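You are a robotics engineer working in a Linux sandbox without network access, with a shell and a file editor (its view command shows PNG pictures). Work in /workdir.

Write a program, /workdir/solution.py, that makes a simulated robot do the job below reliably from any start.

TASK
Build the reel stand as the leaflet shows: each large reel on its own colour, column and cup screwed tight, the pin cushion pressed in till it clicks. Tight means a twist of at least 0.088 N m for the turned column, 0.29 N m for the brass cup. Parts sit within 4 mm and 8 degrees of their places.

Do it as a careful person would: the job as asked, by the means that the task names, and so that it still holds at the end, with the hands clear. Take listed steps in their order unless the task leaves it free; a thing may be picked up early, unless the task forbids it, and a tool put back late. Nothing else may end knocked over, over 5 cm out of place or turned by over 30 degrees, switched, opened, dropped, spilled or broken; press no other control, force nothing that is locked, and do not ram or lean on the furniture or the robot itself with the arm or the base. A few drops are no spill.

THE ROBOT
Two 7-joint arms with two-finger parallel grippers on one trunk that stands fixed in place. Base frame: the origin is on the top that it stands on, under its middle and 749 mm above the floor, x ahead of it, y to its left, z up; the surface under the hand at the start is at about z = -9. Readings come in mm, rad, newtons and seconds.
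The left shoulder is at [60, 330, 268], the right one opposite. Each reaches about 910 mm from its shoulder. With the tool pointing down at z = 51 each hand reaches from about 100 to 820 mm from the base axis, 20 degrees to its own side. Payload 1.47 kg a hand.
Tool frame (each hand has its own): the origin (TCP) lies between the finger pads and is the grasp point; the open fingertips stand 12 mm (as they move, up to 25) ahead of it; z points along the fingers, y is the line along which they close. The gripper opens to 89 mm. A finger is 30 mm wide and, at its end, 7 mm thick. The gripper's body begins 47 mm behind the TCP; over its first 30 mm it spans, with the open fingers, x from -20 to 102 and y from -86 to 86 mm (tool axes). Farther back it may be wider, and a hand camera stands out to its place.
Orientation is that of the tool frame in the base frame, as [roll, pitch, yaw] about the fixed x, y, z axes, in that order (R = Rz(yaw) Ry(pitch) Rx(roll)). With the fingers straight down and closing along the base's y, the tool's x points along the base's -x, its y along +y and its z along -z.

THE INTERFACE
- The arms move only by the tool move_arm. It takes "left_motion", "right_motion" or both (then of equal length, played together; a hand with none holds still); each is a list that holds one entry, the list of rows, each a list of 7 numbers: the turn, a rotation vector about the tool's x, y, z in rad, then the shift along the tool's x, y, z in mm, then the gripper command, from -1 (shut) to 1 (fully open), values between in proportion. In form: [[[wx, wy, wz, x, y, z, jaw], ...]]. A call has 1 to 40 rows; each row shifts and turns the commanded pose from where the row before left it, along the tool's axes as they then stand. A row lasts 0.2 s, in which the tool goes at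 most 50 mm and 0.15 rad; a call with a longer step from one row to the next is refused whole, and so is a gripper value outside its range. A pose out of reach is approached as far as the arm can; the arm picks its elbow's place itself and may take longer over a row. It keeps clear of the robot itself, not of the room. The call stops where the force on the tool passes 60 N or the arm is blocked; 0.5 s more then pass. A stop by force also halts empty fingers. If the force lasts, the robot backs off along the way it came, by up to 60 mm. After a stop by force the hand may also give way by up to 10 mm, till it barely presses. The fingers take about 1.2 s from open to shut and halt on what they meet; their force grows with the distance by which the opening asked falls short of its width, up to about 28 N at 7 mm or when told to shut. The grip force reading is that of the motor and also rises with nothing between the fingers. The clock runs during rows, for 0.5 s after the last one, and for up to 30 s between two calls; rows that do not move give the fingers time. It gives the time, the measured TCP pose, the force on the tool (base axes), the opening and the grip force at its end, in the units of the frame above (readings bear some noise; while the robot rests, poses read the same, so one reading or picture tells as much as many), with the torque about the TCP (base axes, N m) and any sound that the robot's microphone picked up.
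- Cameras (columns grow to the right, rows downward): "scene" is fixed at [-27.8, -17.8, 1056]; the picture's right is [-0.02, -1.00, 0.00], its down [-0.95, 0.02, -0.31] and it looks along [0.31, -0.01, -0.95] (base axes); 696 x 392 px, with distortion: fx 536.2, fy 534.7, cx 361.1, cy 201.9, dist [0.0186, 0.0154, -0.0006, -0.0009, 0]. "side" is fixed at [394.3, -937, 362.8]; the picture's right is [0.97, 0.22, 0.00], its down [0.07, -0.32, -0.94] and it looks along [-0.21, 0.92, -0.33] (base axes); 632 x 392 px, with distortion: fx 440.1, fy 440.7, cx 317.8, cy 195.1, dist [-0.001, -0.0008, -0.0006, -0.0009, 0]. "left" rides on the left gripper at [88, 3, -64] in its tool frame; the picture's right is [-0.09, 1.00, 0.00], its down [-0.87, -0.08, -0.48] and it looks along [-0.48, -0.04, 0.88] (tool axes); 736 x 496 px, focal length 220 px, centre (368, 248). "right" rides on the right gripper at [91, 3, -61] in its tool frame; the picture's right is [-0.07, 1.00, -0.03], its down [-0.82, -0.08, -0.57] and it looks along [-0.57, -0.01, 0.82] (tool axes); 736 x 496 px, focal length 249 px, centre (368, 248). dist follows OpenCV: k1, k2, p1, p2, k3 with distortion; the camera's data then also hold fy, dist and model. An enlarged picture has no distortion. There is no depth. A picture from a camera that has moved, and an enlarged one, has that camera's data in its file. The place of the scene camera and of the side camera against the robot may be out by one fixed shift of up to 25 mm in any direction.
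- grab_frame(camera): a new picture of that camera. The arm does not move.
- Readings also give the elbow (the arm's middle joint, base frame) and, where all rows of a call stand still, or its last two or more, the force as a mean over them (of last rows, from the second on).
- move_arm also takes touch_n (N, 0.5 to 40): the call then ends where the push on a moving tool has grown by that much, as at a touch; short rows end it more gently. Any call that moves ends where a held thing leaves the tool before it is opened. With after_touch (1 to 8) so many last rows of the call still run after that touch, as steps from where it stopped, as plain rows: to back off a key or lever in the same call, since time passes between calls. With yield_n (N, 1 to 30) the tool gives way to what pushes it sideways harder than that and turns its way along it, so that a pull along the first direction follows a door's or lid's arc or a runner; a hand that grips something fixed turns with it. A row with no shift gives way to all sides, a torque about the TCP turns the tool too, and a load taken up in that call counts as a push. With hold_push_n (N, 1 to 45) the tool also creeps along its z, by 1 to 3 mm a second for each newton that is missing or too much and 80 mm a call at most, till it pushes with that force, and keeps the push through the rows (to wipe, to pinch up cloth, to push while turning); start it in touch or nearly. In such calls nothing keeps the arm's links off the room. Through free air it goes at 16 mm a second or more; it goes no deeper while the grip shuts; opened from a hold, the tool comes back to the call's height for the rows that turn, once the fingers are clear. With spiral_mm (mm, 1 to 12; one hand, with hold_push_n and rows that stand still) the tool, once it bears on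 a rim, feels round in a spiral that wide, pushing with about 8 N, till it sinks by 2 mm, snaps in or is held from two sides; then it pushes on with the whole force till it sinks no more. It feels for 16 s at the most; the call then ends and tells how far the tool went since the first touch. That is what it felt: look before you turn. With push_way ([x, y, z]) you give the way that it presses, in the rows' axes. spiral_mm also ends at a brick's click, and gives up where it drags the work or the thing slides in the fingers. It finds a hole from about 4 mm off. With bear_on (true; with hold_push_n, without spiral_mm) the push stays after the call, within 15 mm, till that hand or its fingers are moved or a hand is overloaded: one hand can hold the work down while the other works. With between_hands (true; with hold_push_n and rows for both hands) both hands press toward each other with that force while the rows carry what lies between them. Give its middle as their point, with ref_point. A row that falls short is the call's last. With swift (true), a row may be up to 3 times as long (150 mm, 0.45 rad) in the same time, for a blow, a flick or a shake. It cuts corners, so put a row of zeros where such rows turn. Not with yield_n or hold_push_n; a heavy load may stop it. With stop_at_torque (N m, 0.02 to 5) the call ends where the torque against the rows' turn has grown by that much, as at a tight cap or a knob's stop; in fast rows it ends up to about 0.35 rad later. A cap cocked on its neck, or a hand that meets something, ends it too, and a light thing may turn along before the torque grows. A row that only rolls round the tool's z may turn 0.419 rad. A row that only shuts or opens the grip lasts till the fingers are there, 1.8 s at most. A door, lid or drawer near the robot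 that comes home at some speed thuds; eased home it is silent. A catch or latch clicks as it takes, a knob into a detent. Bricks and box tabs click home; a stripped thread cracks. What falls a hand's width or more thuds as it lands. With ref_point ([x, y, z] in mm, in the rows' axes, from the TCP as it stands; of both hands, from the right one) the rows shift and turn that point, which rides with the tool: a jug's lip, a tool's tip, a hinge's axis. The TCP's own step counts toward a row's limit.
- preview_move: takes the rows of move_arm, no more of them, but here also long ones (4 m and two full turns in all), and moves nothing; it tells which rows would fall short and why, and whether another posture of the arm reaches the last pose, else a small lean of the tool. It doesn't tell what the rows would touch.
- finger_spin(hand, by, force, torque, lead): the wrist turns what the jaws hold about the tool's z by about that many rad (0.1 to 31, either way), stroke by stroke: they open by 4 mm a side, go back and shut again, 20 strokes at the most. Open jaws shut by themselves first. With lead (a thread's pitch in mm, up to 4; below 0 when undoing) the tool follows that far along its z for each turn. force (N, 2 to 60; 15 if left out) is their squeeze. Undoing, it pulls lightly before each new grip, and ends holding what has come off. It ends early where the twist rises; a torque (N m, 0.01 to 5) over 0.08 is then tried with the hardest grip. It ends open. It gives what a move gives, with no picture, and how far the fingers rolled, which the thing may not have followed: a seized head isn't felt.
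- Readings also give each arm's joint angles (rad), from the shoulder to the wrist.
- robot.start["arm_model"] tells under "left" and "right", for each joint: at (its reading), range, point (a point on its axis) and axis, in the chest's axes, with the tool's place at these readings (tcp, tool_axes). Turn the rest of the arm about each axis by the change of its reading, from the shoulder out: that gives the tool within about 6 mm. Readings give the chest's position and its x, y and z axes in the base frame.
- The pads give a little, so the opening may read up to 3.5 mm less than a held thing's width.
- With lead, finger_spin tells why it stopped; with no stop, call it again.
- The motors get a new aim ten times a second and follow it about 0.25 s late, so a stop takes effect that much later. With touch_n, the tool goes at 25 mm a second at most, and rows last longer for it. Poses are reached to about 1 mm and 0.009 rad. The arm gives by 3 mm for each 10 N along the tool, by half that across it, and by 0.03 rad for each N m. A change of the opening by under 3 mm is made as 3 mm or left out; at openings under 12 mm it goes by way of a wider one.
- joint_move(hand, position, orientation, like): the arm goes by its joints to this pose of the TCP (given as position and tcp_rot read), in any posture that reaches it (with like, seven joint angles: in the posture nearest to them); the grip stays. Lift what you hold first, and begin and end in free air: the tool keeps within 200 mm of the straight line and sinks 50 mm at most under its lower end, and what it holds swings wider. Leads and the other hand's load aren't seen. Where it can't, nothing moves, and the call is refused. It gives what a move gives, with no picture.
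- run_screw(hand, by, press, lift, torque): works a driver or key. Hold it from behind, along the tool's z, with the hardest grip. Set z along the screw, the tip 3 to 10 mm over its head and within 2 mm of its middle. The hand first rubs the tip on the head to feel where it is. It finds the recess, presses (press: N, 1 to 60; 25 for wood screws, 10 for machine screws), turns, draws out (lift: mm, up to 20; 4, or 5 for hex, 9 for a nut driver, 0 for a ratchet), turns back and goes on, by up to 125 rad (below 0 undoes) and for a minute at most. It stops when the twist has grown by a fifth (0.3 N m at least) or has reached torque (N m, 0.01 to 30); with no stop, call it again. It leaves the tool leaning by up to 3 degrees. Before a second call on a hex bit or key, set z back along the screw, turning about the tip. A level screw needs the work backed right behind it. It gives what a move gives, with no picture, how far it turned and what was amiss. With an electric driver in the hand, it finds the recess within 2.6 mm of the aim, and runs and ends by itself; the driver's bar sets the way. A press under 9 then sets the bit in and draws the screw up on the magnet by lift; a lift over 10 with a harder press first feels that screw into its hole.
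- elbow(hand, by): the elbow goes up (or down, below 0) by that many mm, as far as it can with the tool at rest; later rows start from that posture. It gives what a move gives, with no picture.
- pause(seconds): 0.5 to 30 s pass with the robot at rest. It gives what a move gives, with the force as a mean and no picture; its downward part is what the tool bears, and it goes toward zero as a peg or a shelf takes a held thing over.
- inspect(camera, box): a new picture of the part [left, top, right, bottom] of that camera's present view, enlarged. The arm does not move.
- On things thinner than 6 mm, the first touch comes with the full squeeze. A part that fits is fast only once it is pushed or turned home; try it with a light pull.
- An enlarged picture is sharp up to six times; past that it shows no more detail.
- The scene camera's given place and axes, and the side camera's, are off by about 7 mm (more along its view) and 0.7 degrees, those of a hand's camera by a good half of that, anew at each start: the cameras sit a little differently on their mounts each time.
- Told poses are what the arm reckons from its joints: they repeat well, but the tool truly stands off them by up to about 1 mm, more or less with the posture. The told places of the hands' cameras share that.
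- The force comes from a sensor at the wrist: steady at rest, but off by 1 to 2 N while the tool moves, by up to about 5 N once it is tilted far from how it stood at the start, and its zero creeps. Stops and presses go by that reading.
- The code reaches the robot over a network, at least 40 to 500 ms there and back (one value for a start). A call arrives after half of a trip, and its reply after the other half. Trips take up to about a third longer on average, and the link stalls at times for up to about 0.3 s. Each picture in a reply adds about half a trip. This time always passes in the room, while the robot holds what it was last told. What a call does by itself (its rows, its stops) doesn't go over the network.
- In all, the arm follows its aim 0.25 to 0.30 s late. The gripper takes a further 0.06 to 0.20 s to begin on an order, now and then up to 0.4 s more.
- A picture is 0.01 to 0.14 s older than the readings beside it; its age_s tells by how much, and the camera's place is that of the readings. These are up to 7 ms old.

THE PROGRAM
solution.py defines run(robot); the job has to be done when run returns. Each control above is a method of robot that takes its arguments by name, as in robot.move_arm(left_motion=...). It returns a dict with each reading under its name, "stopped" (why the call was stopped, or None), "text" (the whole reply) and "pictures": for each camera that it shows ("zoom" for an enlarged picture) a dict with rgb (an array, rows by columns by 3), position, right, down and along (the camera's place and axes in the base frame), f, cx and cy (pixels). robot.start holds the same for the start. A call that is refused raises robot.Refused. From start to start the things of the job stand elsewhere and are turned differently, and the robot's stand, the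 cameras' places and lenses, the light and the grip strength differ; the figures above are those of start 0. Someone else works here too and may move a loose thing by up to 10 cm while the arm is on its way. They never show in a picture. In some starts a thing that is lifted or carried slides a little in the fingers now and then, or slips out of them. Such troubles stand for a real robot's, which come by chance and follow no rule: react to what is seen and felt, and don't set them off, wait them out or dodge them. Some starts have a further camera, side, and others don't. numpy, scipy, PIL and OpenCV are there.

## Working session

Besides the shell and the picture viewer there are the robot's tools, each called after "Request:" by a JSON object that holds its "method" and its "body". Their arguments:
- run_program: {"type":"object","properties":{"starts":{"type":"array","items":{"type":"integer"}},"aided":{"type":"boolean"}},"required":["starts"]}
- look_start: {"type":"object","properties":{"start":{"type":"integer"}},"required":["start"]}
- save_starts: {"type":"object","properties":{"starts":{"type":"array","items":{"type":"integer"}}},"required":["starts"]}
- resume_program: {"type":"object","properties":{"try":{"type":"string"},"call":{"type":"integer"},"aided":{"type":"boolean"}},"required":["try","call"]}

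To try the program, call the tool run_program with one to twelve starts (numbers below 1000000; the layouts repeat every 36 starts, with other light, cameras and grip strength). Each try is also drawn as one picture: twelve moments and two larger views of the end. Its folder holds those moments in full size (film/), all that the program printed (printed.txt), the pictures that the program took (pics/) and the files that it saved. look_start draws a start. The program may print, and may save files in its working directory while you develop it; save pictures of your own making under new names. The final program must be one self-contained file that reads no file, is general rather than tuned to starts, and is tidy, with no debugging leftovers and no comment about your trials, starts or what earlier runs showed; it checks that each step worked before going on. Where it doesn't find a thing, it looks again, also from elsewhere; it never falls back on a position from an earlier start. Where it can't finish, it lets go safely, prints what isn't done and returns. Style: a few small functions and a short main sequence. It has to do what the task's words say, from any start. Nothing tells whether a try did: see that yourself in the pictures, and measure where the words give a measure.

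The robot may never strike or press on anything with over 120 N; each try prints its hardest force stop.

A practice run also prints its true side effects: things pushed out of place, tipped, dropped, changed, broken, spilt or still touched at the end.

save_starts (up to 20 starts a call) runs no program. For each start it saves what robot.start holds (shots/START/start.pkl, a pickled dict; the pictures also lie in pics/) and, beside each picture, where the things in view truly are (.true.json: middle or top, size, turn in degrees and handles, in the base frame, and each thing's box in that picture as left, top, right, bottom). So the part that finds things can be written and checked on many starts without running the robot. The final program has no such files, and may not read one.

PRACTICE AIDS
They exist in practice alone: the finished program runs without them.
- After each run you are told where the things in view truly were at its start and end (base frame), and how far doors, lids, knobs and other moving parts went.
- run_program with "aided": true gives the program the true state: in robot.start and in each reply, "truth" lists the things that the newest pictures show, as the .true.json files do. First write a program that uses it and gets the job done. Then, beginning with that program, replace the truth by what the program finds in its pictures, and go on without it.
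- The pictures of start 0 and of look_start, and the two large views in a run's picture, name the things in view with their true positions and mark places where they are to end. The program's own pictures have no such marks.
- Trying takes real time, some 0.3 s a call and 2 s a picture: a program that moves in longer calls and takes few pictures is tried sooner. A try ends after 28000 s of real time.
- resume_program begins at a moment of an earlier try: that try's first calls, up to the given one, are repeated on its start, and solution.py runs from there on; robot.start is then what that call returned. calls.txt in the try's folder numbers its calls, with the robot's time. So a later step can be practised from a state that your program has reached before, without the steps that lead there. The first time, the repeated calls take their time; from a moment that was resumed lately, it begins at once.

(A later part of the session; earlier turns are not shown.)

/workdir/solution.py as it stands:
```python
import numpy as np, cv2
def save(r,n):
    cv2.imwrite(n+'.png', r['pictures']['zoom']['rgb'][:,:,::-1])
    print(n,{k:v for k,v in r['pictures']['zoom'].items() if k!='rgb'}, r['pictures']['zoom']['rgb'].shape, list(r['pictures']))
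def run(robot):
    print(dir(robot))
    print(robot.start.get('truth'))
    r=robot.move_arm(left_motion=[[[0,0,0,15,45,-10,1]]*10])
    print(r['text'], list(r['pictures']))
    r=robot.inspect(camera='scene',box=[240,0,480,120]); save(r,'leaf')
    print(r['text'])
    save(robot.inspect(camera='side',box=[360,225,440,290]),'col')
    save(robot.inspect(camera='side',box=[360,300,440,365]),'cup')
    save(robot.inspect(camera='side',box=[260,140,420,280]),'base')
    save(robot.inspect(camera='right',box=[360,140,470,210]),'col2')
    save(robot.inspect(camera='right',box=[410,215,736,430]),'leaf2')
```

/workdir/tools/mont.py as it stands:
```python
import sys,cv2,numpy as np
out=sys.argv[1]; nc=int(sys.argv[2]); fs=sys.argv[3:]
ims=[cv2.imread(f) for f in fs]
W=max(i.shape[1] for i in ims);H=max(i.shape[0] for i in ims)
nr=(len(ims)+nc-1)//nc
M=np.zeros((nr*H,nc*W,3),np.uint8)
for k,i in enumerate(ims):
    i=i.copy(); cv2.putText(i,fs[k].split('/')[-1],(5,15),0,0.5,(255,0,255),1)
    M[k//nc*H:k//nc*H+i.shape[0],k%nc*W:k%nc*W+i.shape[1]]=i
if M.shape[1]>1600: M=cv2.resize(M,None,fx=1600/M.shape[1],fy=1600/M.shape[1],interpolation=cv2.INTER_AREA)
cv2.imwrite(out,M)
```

View /tmp/o.png

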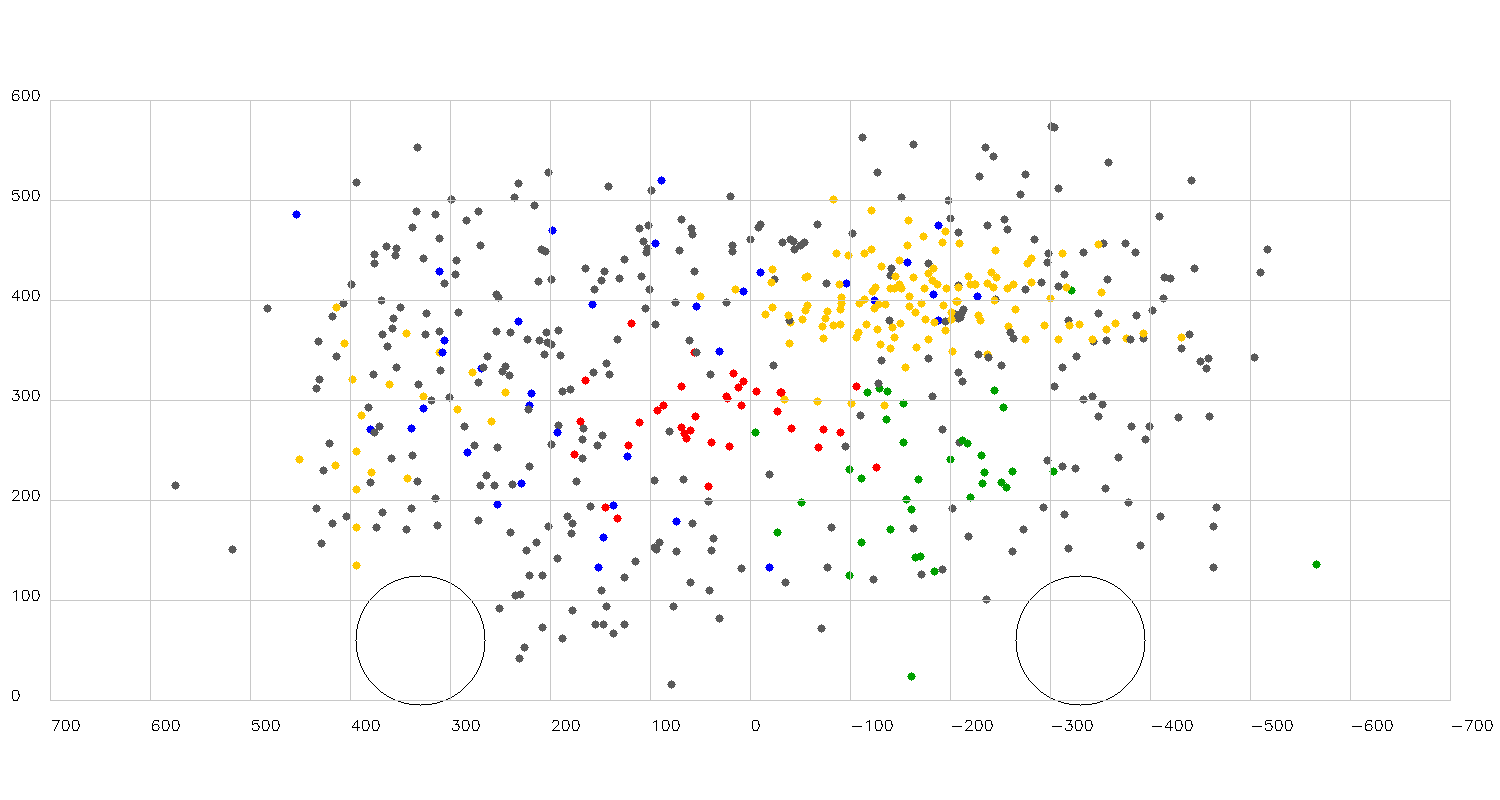

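View /tmp/m12.png

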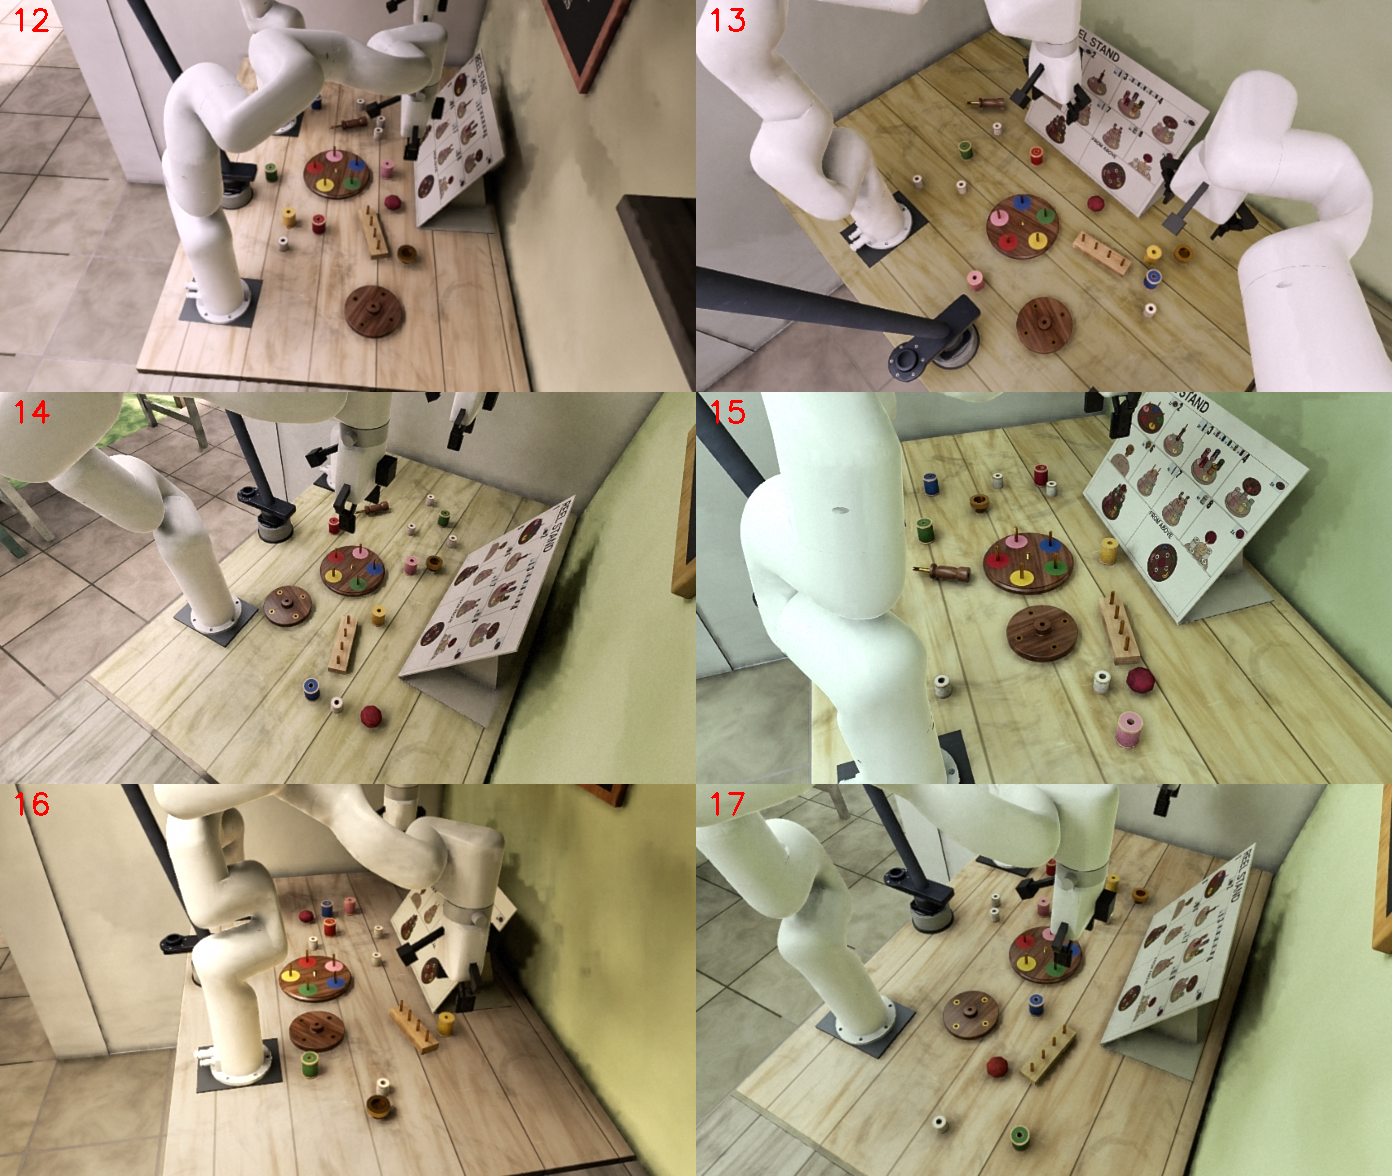

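View /tmp/m24.png

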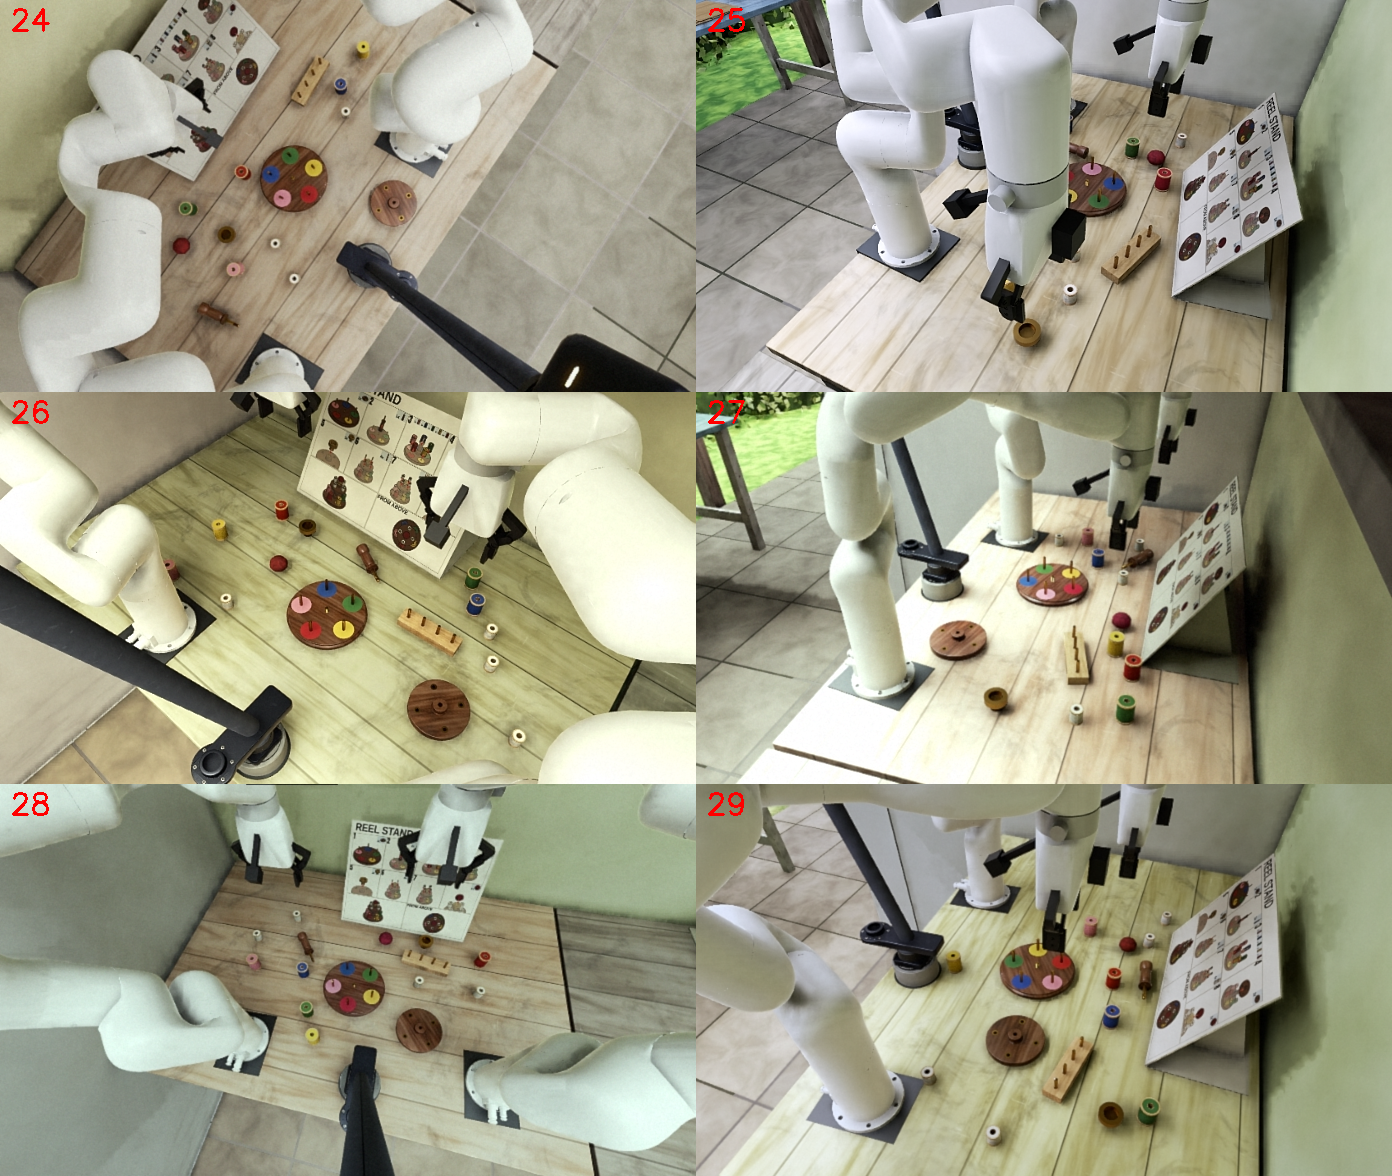

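```bash
cd /workdir && mkdir -p dev && cat > dev/lib0.py <<'E'
import numpy as np, cv2, time, pickle, os, sys
from scipy.spatial.transform import Rotation as Rot
np.set_printoptions(precision=2, suppress=True, linewidth=200)
SH={'left':np.array([60.,330]),'right':np.array([60.,-330])}
def wrap(a): return (a+np.pi)%(2*np.pi)-np.pi
def down(h,tilt=0): return Rot.from_euler('z',h).as_matrix()@np.diag([-1.,1,-1])@Rot.from_euler('y',tilt).as_matrix()
class B:
    def __init__(s,robot):
        s.r=robot; s.st=dict(robot.start); s.jaw={h:s.st[h+'_opening']/44.5-1 if s.st[h+'_finger_force']<3 else -1 for h in SH}
    def call(s,name,**k):
        r=getattr(s.r,name)(**k); s.st.update(r); return r
    def pose(s,h): return np.array(s.st[h+'_position']),Rot.from_euler('xyz',s.st[h+'_tcp_rot']).as_matrix()
    def rows(s,h,poses,step=45,turn=.14):
        p,R=s.pose(h); out=[]
        for q,Q in poses:
            q=np.array(q,float); w=Rot.from_matrix(R.T@Q).as_rotvec()
            n=int(max(np.linalg.norm(q-p)/step,np.linalg.norm(w)/turn))+1
            d=(q-p)/n; dR=Rot.from_rotvec(w/n).as_matrix()
            for i in range(n):
                out.append([*map(float,w/n),*map(float,R.T@d),float(np.clip(s.jaw[h],-1,1))]); R=R@dR
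            p=q
        return out
    def go(s,h,p=None,R=None,gap=None,step=45,turn=.14,still=0,**k):
        p0,R0=s.pose(h)
        if gap is not None: s.jaw[h]=gap/44.5-1
        rows=s.rows(h,[(p0 if p is None else p,R0 if R is None else R)],step,turn)
        rows+=[[0,0,0,0,0,0,rows[-1][6]]]*still
        for i in range(0,len(rows),40):
            r=s.call('move_arm',**{h+'_motion':[rows[i:i+40]]},**k)
            if r['stopped']: print('STOP',r['stopped']); break
        return r
    def grip(s,h,gap):
        s.jaw[h]=float(np.clip(gap/44.5-1,-1,1))
        return s.call('move_arm',**{h+'_motion':[[[0,0,0,0,0,0,s.jaw[h]]]]})
    def show(s,h,tag=''):
        t=s.st
        extra=[l for l in t['text'].split('\n') if not l.startswith(('left_','right_','chest','time'))]
        print(tag,'t',t['time'],'p',t[h+'_position'],'r',t[h+'_tcp_rot'],'F',t[h+'_force'],'T',t[h+'_ft_torque'],'o',t[h+'_opening'],t[h+'_finger_force'],'q',t[h+'_joint angles'],extra)
    def frame(s,cam):
        r=s.call('grab_frame',camera=cam); return r['pictures'][cam]
    def zoom(s,cam,P,rad,name=None,pic=None):
        c=pic or s.cam(cam)
        d=np.array(P)-c['position']; z=d@c['along']
        u=c['cx']+c['f']*(d@c['right'])/z; v=c['cy']+c['f']*(d@c['down'])/z; r=max(c['f']*rad/z,8)
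        H,W=c['shape'][:2]
        box=[int(max(0,u-r)),int(max(0,v-r)),int(min(W,u+r)),int(min(H,v+r))]
        try: z=s.call('inspect',camera=cam,box=box)['pictures']['zoom']
        except s.r.Refused as e: print('refused',e,box); return None
        if name: cv2.imwrite(name+'.png',z['rgb'][:,:,::-1]); pickle.dump(z,open(name+'.pkl','wb'))
        return z
    def cam(s,cam):
        if not hasattr(s,'mount'): s.mount={}
        if cam not in s.mount:
            c=dict(s.frame(cam)); c['shape']=c.pop('rgb').shape
            if cam in SH:
                p,R=s.pose(cam); c['position']=R.T@(c['position']-p)
                for k in('right','down','along'): c[k]=R.T@c[k]
            s.mount[cam]=c
        c=dict(s.mount[cam])
        if cam in SH:
            p,R=s.pose(cam); c['position']=R@c['position']+p
            for k in('right','down','along'): c[k]=R@c[k]
        return c
E
cat > dev/e1.py <<'E'
def run(robot):
    b=B(robot); print(os.getcwd())
    h='right'
    for i in range(3):
        b.grip(h,89); b.show(h,'still')
    b.go(h,[300,-150,250],down(0.8)); b.show(h,'go')
    for i in range(3):
        b.grip(h,89); b.show(h,'still')
    b.go(h,[300,-150,250],down(0.8)); b.show(h,'go')
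    b.go(h,[300,-150,250],down(0.8)); b.show(h,'go')
    for p in ([200,-300,30],[160,-330,30],[100,-230,30],[60,-60,30],[100,300,30],[400,-200,30]):
        t=time.time()
        r=robot.preview_move(right_motion=[b.rows(h,[([p[0],p[1],200],down(0.8)),(p,down(0.8))],step=1000,turn=3)])
        print(p,time.time()-t,{k:v for k,v in r.items() if k!='truth'})
    r=b.call('joint_move',hand='left',position=[360,330,300],orientation=list(Rot.from_matrix(down(np.pi)).as_euler('xyz')),like=[0,-.4,0,1.2,0,1.6,0]); b.show('left','jm')
    r=b.call('joint_move',hand='right',position=[360,-330,300],orientation=list(Rot.from_matrix(down(np.pi)).as_euler('xyz')),like=[0,-.4,0,1.2,0,1.6,0]); b.show('right','jm')
    for c in ('left','right','scene','side'): b.frame(c)
    b.go(h,[380,-200,300],down(np.pi*.5)); b.show(h,'go')
    b.go(h,[380,0,230],down(0.8,0.0)); b.show(h,'go')
    b.go(h,[380,0,230],down(0.3,-0.5)); b.show(h,'go')
    b.frame(h)
    b.zoom(h,[620,60,190],90,'l1');b.zoom(h,[620,-100,190],90,'l2');b.zoom(h,[550,60,70],90,'l3');b.zoom(h,[550,-100,70],90,'l4')
E
cat dev/lib0.py dev/e1.py > solution.py
```

```text
(no output)
```

Request:
{"method": "run_program", "body": {"starts": [3]}}

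```text
start 3: the program ran to its end; ended at 26 s after 30 calls; force stops 0; side effects: none; picture: runs/004_start3/film.png
truly, at the start (base frame, mm): reel stand base middle [309.0, -6.0, 18.0], turned -93.0 degrees; large red reel middle [467.0, -102.0, 13.0], turned 49.0 degrees; large yellow reel middle [150.0, 39.0, 13.0], turned 128.0 degrees; large green reel middle [402.0, -413.0, 13.0], turned -14.0 degrees; large blue reel middle [234.0, 221.0, 13.0], turned -176.0 degrees; large pink reel middle [466.0, 58.0, 13.0], turned -23.0 degrees; upper tier middle [229.0, -303.0, 5.0], turned -4.0 degrees; brass pin middle [279.0, 259.0, 18.0], turned -32.0 degrees; small white reel middle [333.0, -155.0, 6.0], turned -128.0 degrees; brass pin middle [291.0, 293.0, 18.0], turned 141.0 degrees; small white reel middle [265.0, 148.0, 6.0], turned 137.0 degrees; brass pin middle [304.0, 327.0, 18.0], turned 147.0 degrees; small white reel middle [451.0, -44.0, 6.0], turned 27.0 degrees; brass pin middle [316.0, 361.0, 18.0], turned -136.0 degrees; small white reel middle [414.0, -308.0, 6.0], turned -154.0 degrees; turned column middle [406.0, -183.0, 6.0], turned 80.0 degrees
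truly, at the end (base frame, mm): reel stand base middle [309.0, -6.0, 18.0], turned -93.0 degrees; large red reel middle [467.0, -102.0, 13.0], turned 49.0 degrees; large yellow reel middle [150.0, 39.0, 13.0], turned 128.0 degrees; large green reel middle [402.0, -413.0, 13.0], turned -14.0 degrees; large blue reel middle [234.0, 221.0, 13.0], turned -176.0 degrees; large pink reel middle [466.0, 58.0, 13.0], turned -23.0 degrees; upper tier middle [229.0, -303.0, 5.0], turned -4.0 degrees; brass pin middle [279.0, 259.0, 18.0], turned -32.0 degrees; small white reel middle [333.0, -155.0, 6.0], turned -128.0 degrees; brass pin middle [291.0, 293.0, 18.0], turned 141.0 degrees; small white reel middle [265.0, 148.0, 6.0], turned 137.0 degrees; brass pin middle [304.0, 327.0, 18.0], turned 147.0 degrees; small white reel middle [451.0, -44.0, 6.0], turned 27.0 degrees; brass pin middle [316.0, 361.0, 18.0], turned -136.0 degrees; small white reel middle [414.0, -308.0, 6.0], turned -154.0 degrees; turned column middle [406.0, -183.0, 6.0], turned 80.0 degrees
1934 {'stopped': None, 'text': "right hand would fall short: row 1, 2 (row 1: the arm would meet the robot's body; short by 83.0 mm and 0.0 rad; no clear posture reaches the last pose from here; it does with the tool turned by [-0.524, -0.017, 0.0] rad about the base axes)", 'right hand would fall short': "row 1, 2 (row 1: the arm would meet the robot's body; short by 83.0 mm and 0.0 rad; no clear posture reaches the last pose from here; it does with the tool turned by [-0.524, -0.017, 0.0] rad about the base axes)", 'pictures': {}}
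[60, -60, 30] 0.248244047164917 {'stopped': None, 'text': "right hand would fall short: row 2 (row 2: the arm would meet the robot's body; short by 98.0 mm and 0.0 rad; no clear posture reaches the last pose from here)", 'right hand would fall short': "row 2 (row 2: the arm would meet the robot's body; short by 98.0 mm and 0.0 rad; no clear posture reaches the last pose from here)", 'pictures': {}}
[100, 300, 30] 0.26549577713012695 {'stopped': None, 'text': 'right hand would fall short: row 1, 2 (row 1: the arm would meet the other arm; short by 108.0 mm and 0.0 rad; no clear posture reaches the last pose from here)', 'right hand would fall short': 'row 1, 2 (row 1: the arm would meet the other arm; short by 108.0 mm and 0.0 rad; no clear posture reaches the last pose from here)', 'pictures': {}}
[400, -200, 30] 0.11029767990112305 {'stopped': None, 'text': 'every row is in reach', 'every row is in reach': '', 'pictures': {}}
jm t 13.0 p [360.1, 329.9, 299.5] r [-3.14, 0.002, 0.0] F [-0.2, 0.2, 0.2] T [-0.03, -0.03, -0.01] o 88.8 0.1 q [-1.11, -0.942, 0.723, 2.34, 0.562, 1.597, -0.616] []
jm t 16.6 p [360.1, -330.2, 299.5] r [3.14, 0.004, 0.002] F [0.1, 0.2, 0.5] T [-0.02, 0.03, 0.0] o 88.8 0.0 q [-1.114, -0.941, 0.724, 2.339, 0.562, 1.599, -0.618] []
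go t 20.4 p [379.8, -199.9, 300.3] r [-3.136, 0.0, -1.571] F [0.4, -0.1, 0.3] T [0.02, 0.06, 0.0] o 88.8 0.0 q [-1.335, -1.346, 0.86, 2.162, 0.942, 1.983, 0.995] ["right joints allow a turn about the tool's z of: [2.443, -4.887]"]
go t 22.6 p [380.3, 0.5, 230.3] r [3.14, -0.007, -2.349] F [0.1, 0.0, 0.2] T [0.01, 0.02, -0.01] o 88.8 0.0 q [-1.028, -1.11, 1.265, 1.972, 1.026, 1.651, 2.398] ["right joints allow a turn about the tool's z of: [0.0, -6.109]"]
go t 24.9 p [380.4, -0.6, 230.2] r [3.131, 0.506, -2.847] F [0.0, 0.6, 0.2] T [-0.07, 0.01, -0.03] o 88.8 0.0 q [-0.555, -1.14, 1.223, 2.41, 1.143, 0.969, 2.932] ["right joints allow a turn about the tool's z of: [0.0, -6.283]"]
```

```bash
cd /workdir && head -14 runs/004_start3/printed.txt | cut -c1-420; cd runs/004_start3; ls pics; python3 ../../tools/mont.py /tmp/o.png 2 l1.png l2.png l3.png l4.png; python3 -c "
import cv2
i=cv2.imread('/tmp/o.png');cv2.imwrite('/tmp/o.png',i[::-1,::-1])"
```

```text
/workdir/runs/004_start3
still t 0.8 p [475.1, -121.9, 280.8] r [-3.14, 0.002, -3.141] F [0.0, -0.1, 0.1] T [0.01, 0.0, 0.0] o 88.8 0.1 q [0.354, -0.047, 0.11, 1.943, 0.003, 1.244, -2.679] ["right joints allow a turn about the tool's z of: [5.76, -0.349]"]
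still t 1.7 p [475.1, -121.9, 280.8] r [-3.14, 0.002, -3.141] F [-0.1, 0.0, 0.0] T [0.0, -0.02, 0.0] o 88.8 0.1 q [0.354, -0.047, 0.11, 1.943, 0.003, 1.244, -2.679] ["right joints allow a turn about the tool's z of: [5.76, -0.349]"]
still t 2.6 p [475.1, -121.9, 280.8] r [-3.14, 0.002, -3.141] F [0.0, 0.0, 0.1] T [0.0, 0.0, 0.0] o 88.8 0.0 q [0.354, -0.047, 0.11, 1.943, 0.003, 1.244, -2.679] ["right joints allow a turn about the tool's z of: [5.76, -0.349]"]
go t 4.6 p [299.4, -150.1, 249.5] r [-3.141, -0.003, -2.344] F [0.2, 0.0, 0.1] T [0.0, 0.04, 0.0] o 88.8 0.1 q [1.115, -0.661, -0.384, 2.513, -0.243, 1.265, -3.058] ["right joints allow a turn about the tool's z of: [6.283, -1.047]"]
still t 5.4 p [299.8, -150.0, 249.8] r [3.142, -0.003, -2.346] F [0.2, 0.1, 0.1] T [-0.01, 0.03, 0.0] o 88.8 0.1 q [1.114, -0.658, -0.382, 2.512, -0.241, 1.265, -3.058] ["right joints allow a turn about the tool's z of: [6.283, -1.047]"]
still t 6.3 p [299.8, -150.0, 249.7] r [3.142, -0.003, -2.346] F [0.3, 0.0, 0.1] T [0.0, 0.04, 0.0] o 88.8 0.1 q [1.114, -0.66, -0.382, 2.512, -0.241, 1.265, -3.058] ["right joints allow a turn about the tool's z of: [6.283, -1.047]"]
still t 7.1 p [299.8, -150.0, 249.7] r [3.142, -0.003, -2.346] F [0.3, 0.1, 0.2] T [-0.01, 0.04, 0.0] o 88.8 0.1 q [1.114, -0.66, -0.382, 2.512, -0.241, 1.265, -3.058] ["right joints allow a turn about the tool's z of: [6.283, -1.047]"]
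go t 8.0 p [299.9, -150.0, 249.8] r [3.136, 0.003, -2.337] F [0.4, 0.0, 0.1] T [0.0, 0.05, 0.0] o 88.8 0.2 q [1.114, -0.667, -0.387, 2.517, -0.243, 1.26, -3.068] ["right joints allow a turn about the tool's z of: [6.283, -1.047]"]
go t 8.8 p [300.0, -149.9, 250.0] r [-3.134, 0.001, -2.346] F [0.1, 0.0, 0.0] T [-0.01, 0.02, 0.0] o 88.8 0.0 q [1.152, -0.674, -0.41, 2.513, -0.271, 1.269, -3.032] ["right joints allow a turn about the tool's z of: [6.283, -1.047]"]
[200, -300, 30] 0.21125268936157227 {'stopped': None, 'text': "right hand would fall short: row 1, 2 (row 1: the arm would meet the robot's body; short by 12.0 mm and 0.0 rad; no clear posture reaches the last pose from here; it does with the tool turned by [-0.192, 0.175, 0.0] rad about the base axes)", 'right hand would fall short': "row 1, 2 (row 1: the arm would meet the robot's body; short by 12.0 mm and 0.0 rad
[160, -330, 30] 0.20844817161560059 {'stopped': None, 'text': "right hand would fall short: row 1, 2 (row 1: the arm would meet the robot's body; short by 82.0 mm and 0.0 rad; no clear posture reaches the last pose from here)", 'right hand would fall short': "row 1, 2 (row 1: the arm would meet the robot's body; short by 82.0 mm and 0.0 rad; no clear posture reaches the last pose from here)", 'pictures': {}}
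[100, -230, 30] 0.19849181175231934 {'stopped': None, 'text': "right hand would fall short: row 1, 2 (row 1: the arm would meet the robot's body; short by 83.0 mm and 0.0 rad; no clear posture reaches the last pose from here; it does with the tool turned by [-0.524, -0.017, 0.0] rad about the base axes)", 'right hand would fall short': "row 1, 2 (row 1: the arm would meet the robot's body; short by 83.0 mm and 0.0 ra
[60, -60, 30] 0.248244047164917 {'stopped': None, 'text': "right hand would fall short: row 2 (row 2: the arm would meet the robot's body; short by 98.0 mm and 0.0 rad; no clear posture reaches the last pose from here)", 'right hand would fall short': "row 2 (row 2: the arm would meet the robot's body; short by 98.0 mm and 0.0 rad; no clear posture reaches the last pose from here)", 'pictures': {}}
000_left.json
000_left.png
000_right.json
000_right.png
000_scene.json
000_scene.png
000_side.json
000_side.png
020_left.json
020_left.png
021_right.json
021_right.png
022_scene.json
022_scene.png
023_side.json
023_side.png
028_right.json
028_right.png
029_right.json
029_right.png
030_zoom.json
030_zoom.png
031_zoom.json
031_zoom.png
032_zoom.json
032_zoom.png
033_zoom.json
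033_zoom.png
```

View /tmp/o.png

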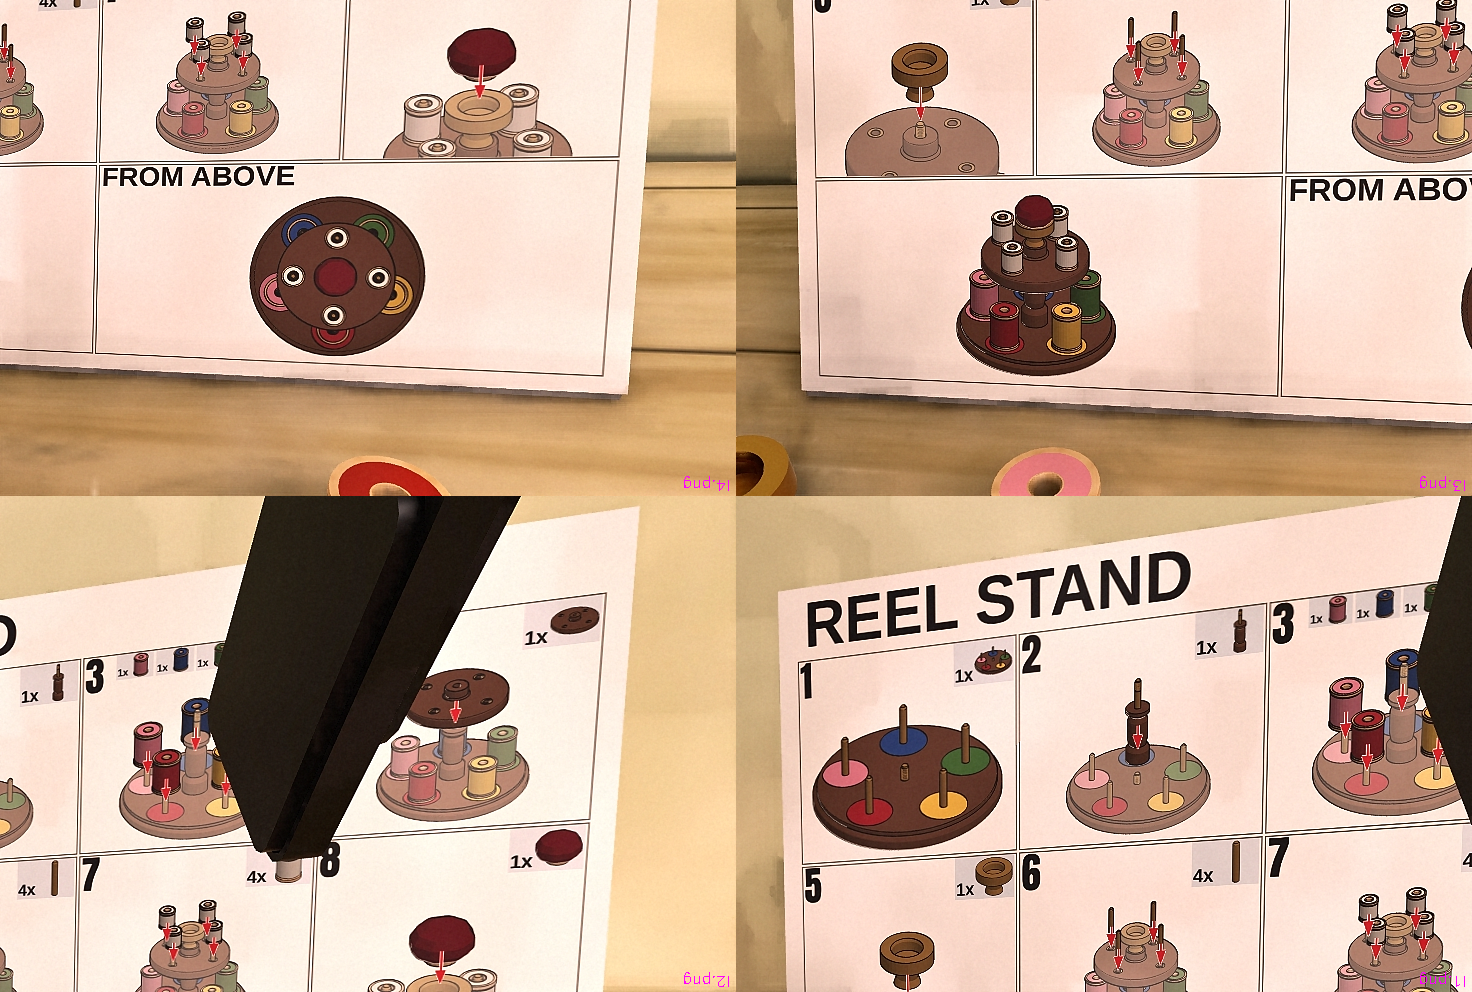

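```bash
cd /workdir && cat >> dev/lib0.py <<'E'
from scipy.optimize import least_squares
def fk(m,q):
    R=np.eye(3);t=np.zeros(3);pts=[]
    turns=Rot.from_rotvec(np.array(m['axis'])*(np.array(q)-m['at'])[:,None]).as_matrix()
    for P,Q in zip(np.array(m['point']),turns):
        pts.append(R@P+t); t=t+R@(P-Q@P); R=R@Q
    return R@m['tcp']+t+[0,0,268],R@np.array(m['tool_axes']).T,np.array(pts)+[0,0,268]
def ik(m,h,p,R,seed=None):
    az=np.arctan2(p[1]-SH[h][1],p[0]-SH[h][0]); sg=m['axis'][0][2]
    hd=np.arctan2(R[1,0],R[0,0])
    q0=np.array([sg*az,0,0,2.2,0,1.,-sg*wrap(hd-az)]) if seed is None else np.array(seed)
    lo,hi=np.array(m['range']).T
    q0=np.clip(q0,lo+.05,hi-.05)
    def f(q):
        a,A,_=fk(m,q)
        return np.r_[a-p,300*Rot.from_matrix(A.T@R).as_rotvec(),(q-q0)*[0,0,1,0,0,0,0]]
    s=least_squares(f,q0,bounds=(lo+.03,hi-.03),max_nfev=60)
    return s.x,np.abs(s.fun[:6]).max()
def jm(b,h,p,R,seed=None):
    q,e=ik(b.model[h],h,np.array(p,float),R,seed)
    b.call('joint_move',hand=h,position=list(map(float,p)),orientation=list(Rot.from_matrix(R).as_euler('xyz')),like=list(q))
    return q
E
cat > dev/e2.py <<'E'
def run(robot):
    b=B(robot); b.model=robot.start['arm_model']
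    print(jm(b,'left',[360,400,300],down(np.pi))); b.show('left','jm')
    h='right'
    print(jm(b,h,[360,-330,200],down(np.pi))); b.show(h,'jm')
    for c in ('left','right','scene','side'): b.frame(c)
    def pv(poses):
        r=robot.preview_move(right_motion=[b.rows(h,poses,step=1000,turn=3)])
        return r['text'].replace('right hand would fall short: ','').replace('no clear posture reaches the last pose from here','NONE').replace('the arm would meet','meet')
    for dl in (0,.8,1.57,2.4):
        for r in (90,100,110,120,130,145,160,180,200,220):
            R=down(np.pi+dl)
            print(dl,r,pv([([360,-330,200],R),([60+r,-330,110],R),([60+r,-330,35],R)]))
    for tl in (.15,.3,.45):
        for r in (90,100,110,120,130,145,160):
            R=down(np.pi,-tl)
            print('tilt',tl,r,R[:,2],pv([([360,-330,200],R),([60+r,-330,110],R),([60+r,-330,35],R)]))
    print(jm(b,h,[300,0,200],down(np.pi*1.5))); b.show(h,'jm')
    for p in ([42,230],[53,225],[92,251],[175,313],[171,343],[173,373],[135,394],[157,429],[184,404],[16,79],[82,31],[72,-71],[94,77],[110,41]):
        for hd in (1.5,1.25,1.0,1.75):
            R=down(np.pi*hd)
            print(p,hd,pv([([300,0,200],R),([*p,200],R),([*p,35],R)]))
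    print(jm(b,h,[450,-200,300],down(np.pi*.5))); b.show(h,'jm')
    print(jm(b,h,[250,-200,200],down(np.pi*1.2,.4))); b.show(h,'jm')
E
cat dev/lib0.py dev/e2.py > solution.py
```

```text
(no output)
```

Request:
{"method": "run_program", "body": {"starts": [3]}}

```text
start 3: the program ran to its end; ended at 32 s after 126 calls; force stops 0; side effects: none; picture: runs/005_start3/film.png
truly, at the start (base frame, mm): reel stand base middle [309.0, -6.0, 18.0], turned -93.0 degrees; large red reel middle [467.0, -102.0, 13.0], turned 49.0 degrees; large yellow reel middle [150.0, 39.0, 13.0], turned 128.0 degrees; large green reel middle [402.0, -413.0, 13.0], turned -14.0 degrees; large blue reel middle [234.0, 221.0, 13.0], turned -176.0 degrees; large pink reel middle [466.0, 58.0, 13.0], turned -23.0 degrees; upper tier middle [229.0, -303.0, 5.0], turned -4.0 degrees; brass pin middle [279.0, 259.0, 18.0], turned -32.0 degrees; small white reel middle [333.0, -155.0, 6.0], turned -128.0 degrees; brass pin middle [291.0, 293.0, 18.0], turned 141.0 degrees; small white reel middle [265.0, 148.0, 6.0], turned 137.0 degrees; brass pin middle [304.0, 327.0, 18.0], turned 147.0 degrees; small white reel middle [451.0, -44.0, 6.0], turned 27.0 degrees; brass pin middle [316.0, 361.0, 18.0], turned -136.0 degrees; small white reel middle [414.0, -308.0, 6.0], turned -154.0 degrees; turned column middle [406.0, -183.0, 6.0], turned 80.0 degrees
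truly, at the end (base frame, mm): reel stand base middle [309.0, -6.0, 18.0], turned -93.0 degrees; large red reel middle [467.0, -102.0, 13.0], turned 49.0 degrees; large yellow reel middle [150.0, 39.0, 13.0], turned 128.0 degrees; large green reel middle [402.0, -413.0, 13.0], turned -14.0 degrees; large blue reel middle [234.0, 221.0, 13.0], turned -176.0 degrees; large pink reel middle [466.0, 58.0, 13.0], turned -23.0 degrees; upper tier middle [229.0, -303.0, 5.0], turned -4.0 degrees; brass pin middle [279.0, 259.0, 18.0], turned -32.0 degrees; small white reel middle [333.0, -155.0, 6.0], turned -128.0 degrees; brass pin middle [291.0, 293.0, 18.0], turned 141.0 degrees; small white reel middle [265.0, 148.0, 6.0], turned 137.0 degrees; brass pin middle [304.0, 327.0, 18.0], turned 147.0 degrees; small white reel middle [451.0, -44.0, 6.0], turned 27.0 degrees; brass pin middle [316.0, 361.0, 18.0], turned -136.0 degrees; small white reel middle [414.0, -308.0, 6.0], turned -154.0 degrees; turned column middle [406.0, -183.0, 6.0], turned 80.0 degrees
9.0 mm and 0.0 rad; NONE)
[135, 394] 1.0 row 2, 3 (row 2: meet the other arm; short by 138.0 mm and 0.0 rad; NONE)
[135, 394] 1.75 row 2, 3 (row 2: meet the other arm; short by 206.0 mm and 0.0 rad; NONE)
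[157, 429] 1.5 row 2, 3 (row 2: meet the other arm; short by 194.0 mm and 0.0 rad; NONE)
[157, 429] 1.25 row 2, 3 (row 2: the arm is stretched; short by 72.0 mm and 0.0 rad; NONE)
[157, 429] 1.0 row 2, 3 (row 2: the arm is stretched; short by 78.0 mm and 0.0 rad; NONE)
[157, 429] 1.75 row 2, 3 (row 2: meet the other arm; short by 165.0 mm and 0.0 rad; NONE)
[184, 404] 1.5 row 2, 3 (row 2: meet the other arm; short by 134.0 mm and 0.0 rad; NONE)
[184, 404] 1.25 row 2, 3 (row 2: the arm is stretched; short by 48.0 mm and 0.0 rad; NONE)
[184, 404] 1.0 row 2, 3 (row 2: the arm is stretched; short by 48.0 mm and 0.0 rad; NONE)
[184, 404] 1.75 row 2, 3 (row 2: meet the other arm; short by 60.0 mm and 0.0 rad; NONE)
[16, 79] 1.5 every row is in reach
[16, 79] 1.25 row 3 (row 3: meet the robot's body; short by 28.0 mm and 0.0 rad; NONE)
[16, 79] 1.0 row 3 (row 3: meet the robot's body; short by 75.0 mm and 0.0 rad; NONE)
[16, 79] 1.75 row 2, 3 (row 2: meet the robot's body; short by 18.0 mm and 0.0 rad; NONE)
[82, 31] 1.5 row 3 (row 3: meet the robot's body; short by 58.0 mm and 0.0 rad; NONE)
[82, 31] 1.25 every row is in reach
[82, 31] 1.0 every row is in reach
[82, 31] 1.75 row 3 (row 3: meet the robot's body; short by 32.0 mm and 0.0 rad; NONE)
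[72, -71] 1.5 every row is in reach
[72, -71] 1.25 row 3 (row 3: meet the robot's body; short by 28.0 mm and 0.0 rad; NONE)
[72, -71] 1.0 every row is in reach
[72, -71] 1.75 row 3 (row 3: meet the robot's body; short by 104.0 mm and 0.0 rad; NONE; it does with the tool turned by [0.0, 0.262, 0.0] rad about the base axes)
[94, 77] 1.5 every row is in reach
[94, 77] 1.25 every row is in reach
[94, 77] 1.0 every row is in reach
[94, 77] 1.75 every row is in reach
[110, 41] 1.5 every row is in reach
[110, 41] 1.25 every row is in reach
[110, 41] 1.0 every row is in reach
[110, 41] 1.75 every row is in reach
[ 0.32 -0.23  0.    2.08  0.    1.3   1.89]
jm t 28.6 p [450.2, -200.4, 299.8] r [3.141, 0.004, -1.572] F [0.1, 0.0, 0.3] T [0.0, 0.03, 0.0] o 88.8 0.2 q [0.347, -0.23, -0.024, 2.077, -0.003, 1.295, 1.895] []
[ 0.59 -1.45  0.    3.12  0.02  1.07 -0.05]
jm t 31.7 p [250.1, -199.8, 199.3] r [-3.142, -0.403, 0.628] F [-0.1, -0.2, 0.5] T [0.01, 0.01, 0.0] o 88.8 0.2 q [0.581, -1.456, 0.007, 3.126, 0.028, 1.068, -0.054] []
```

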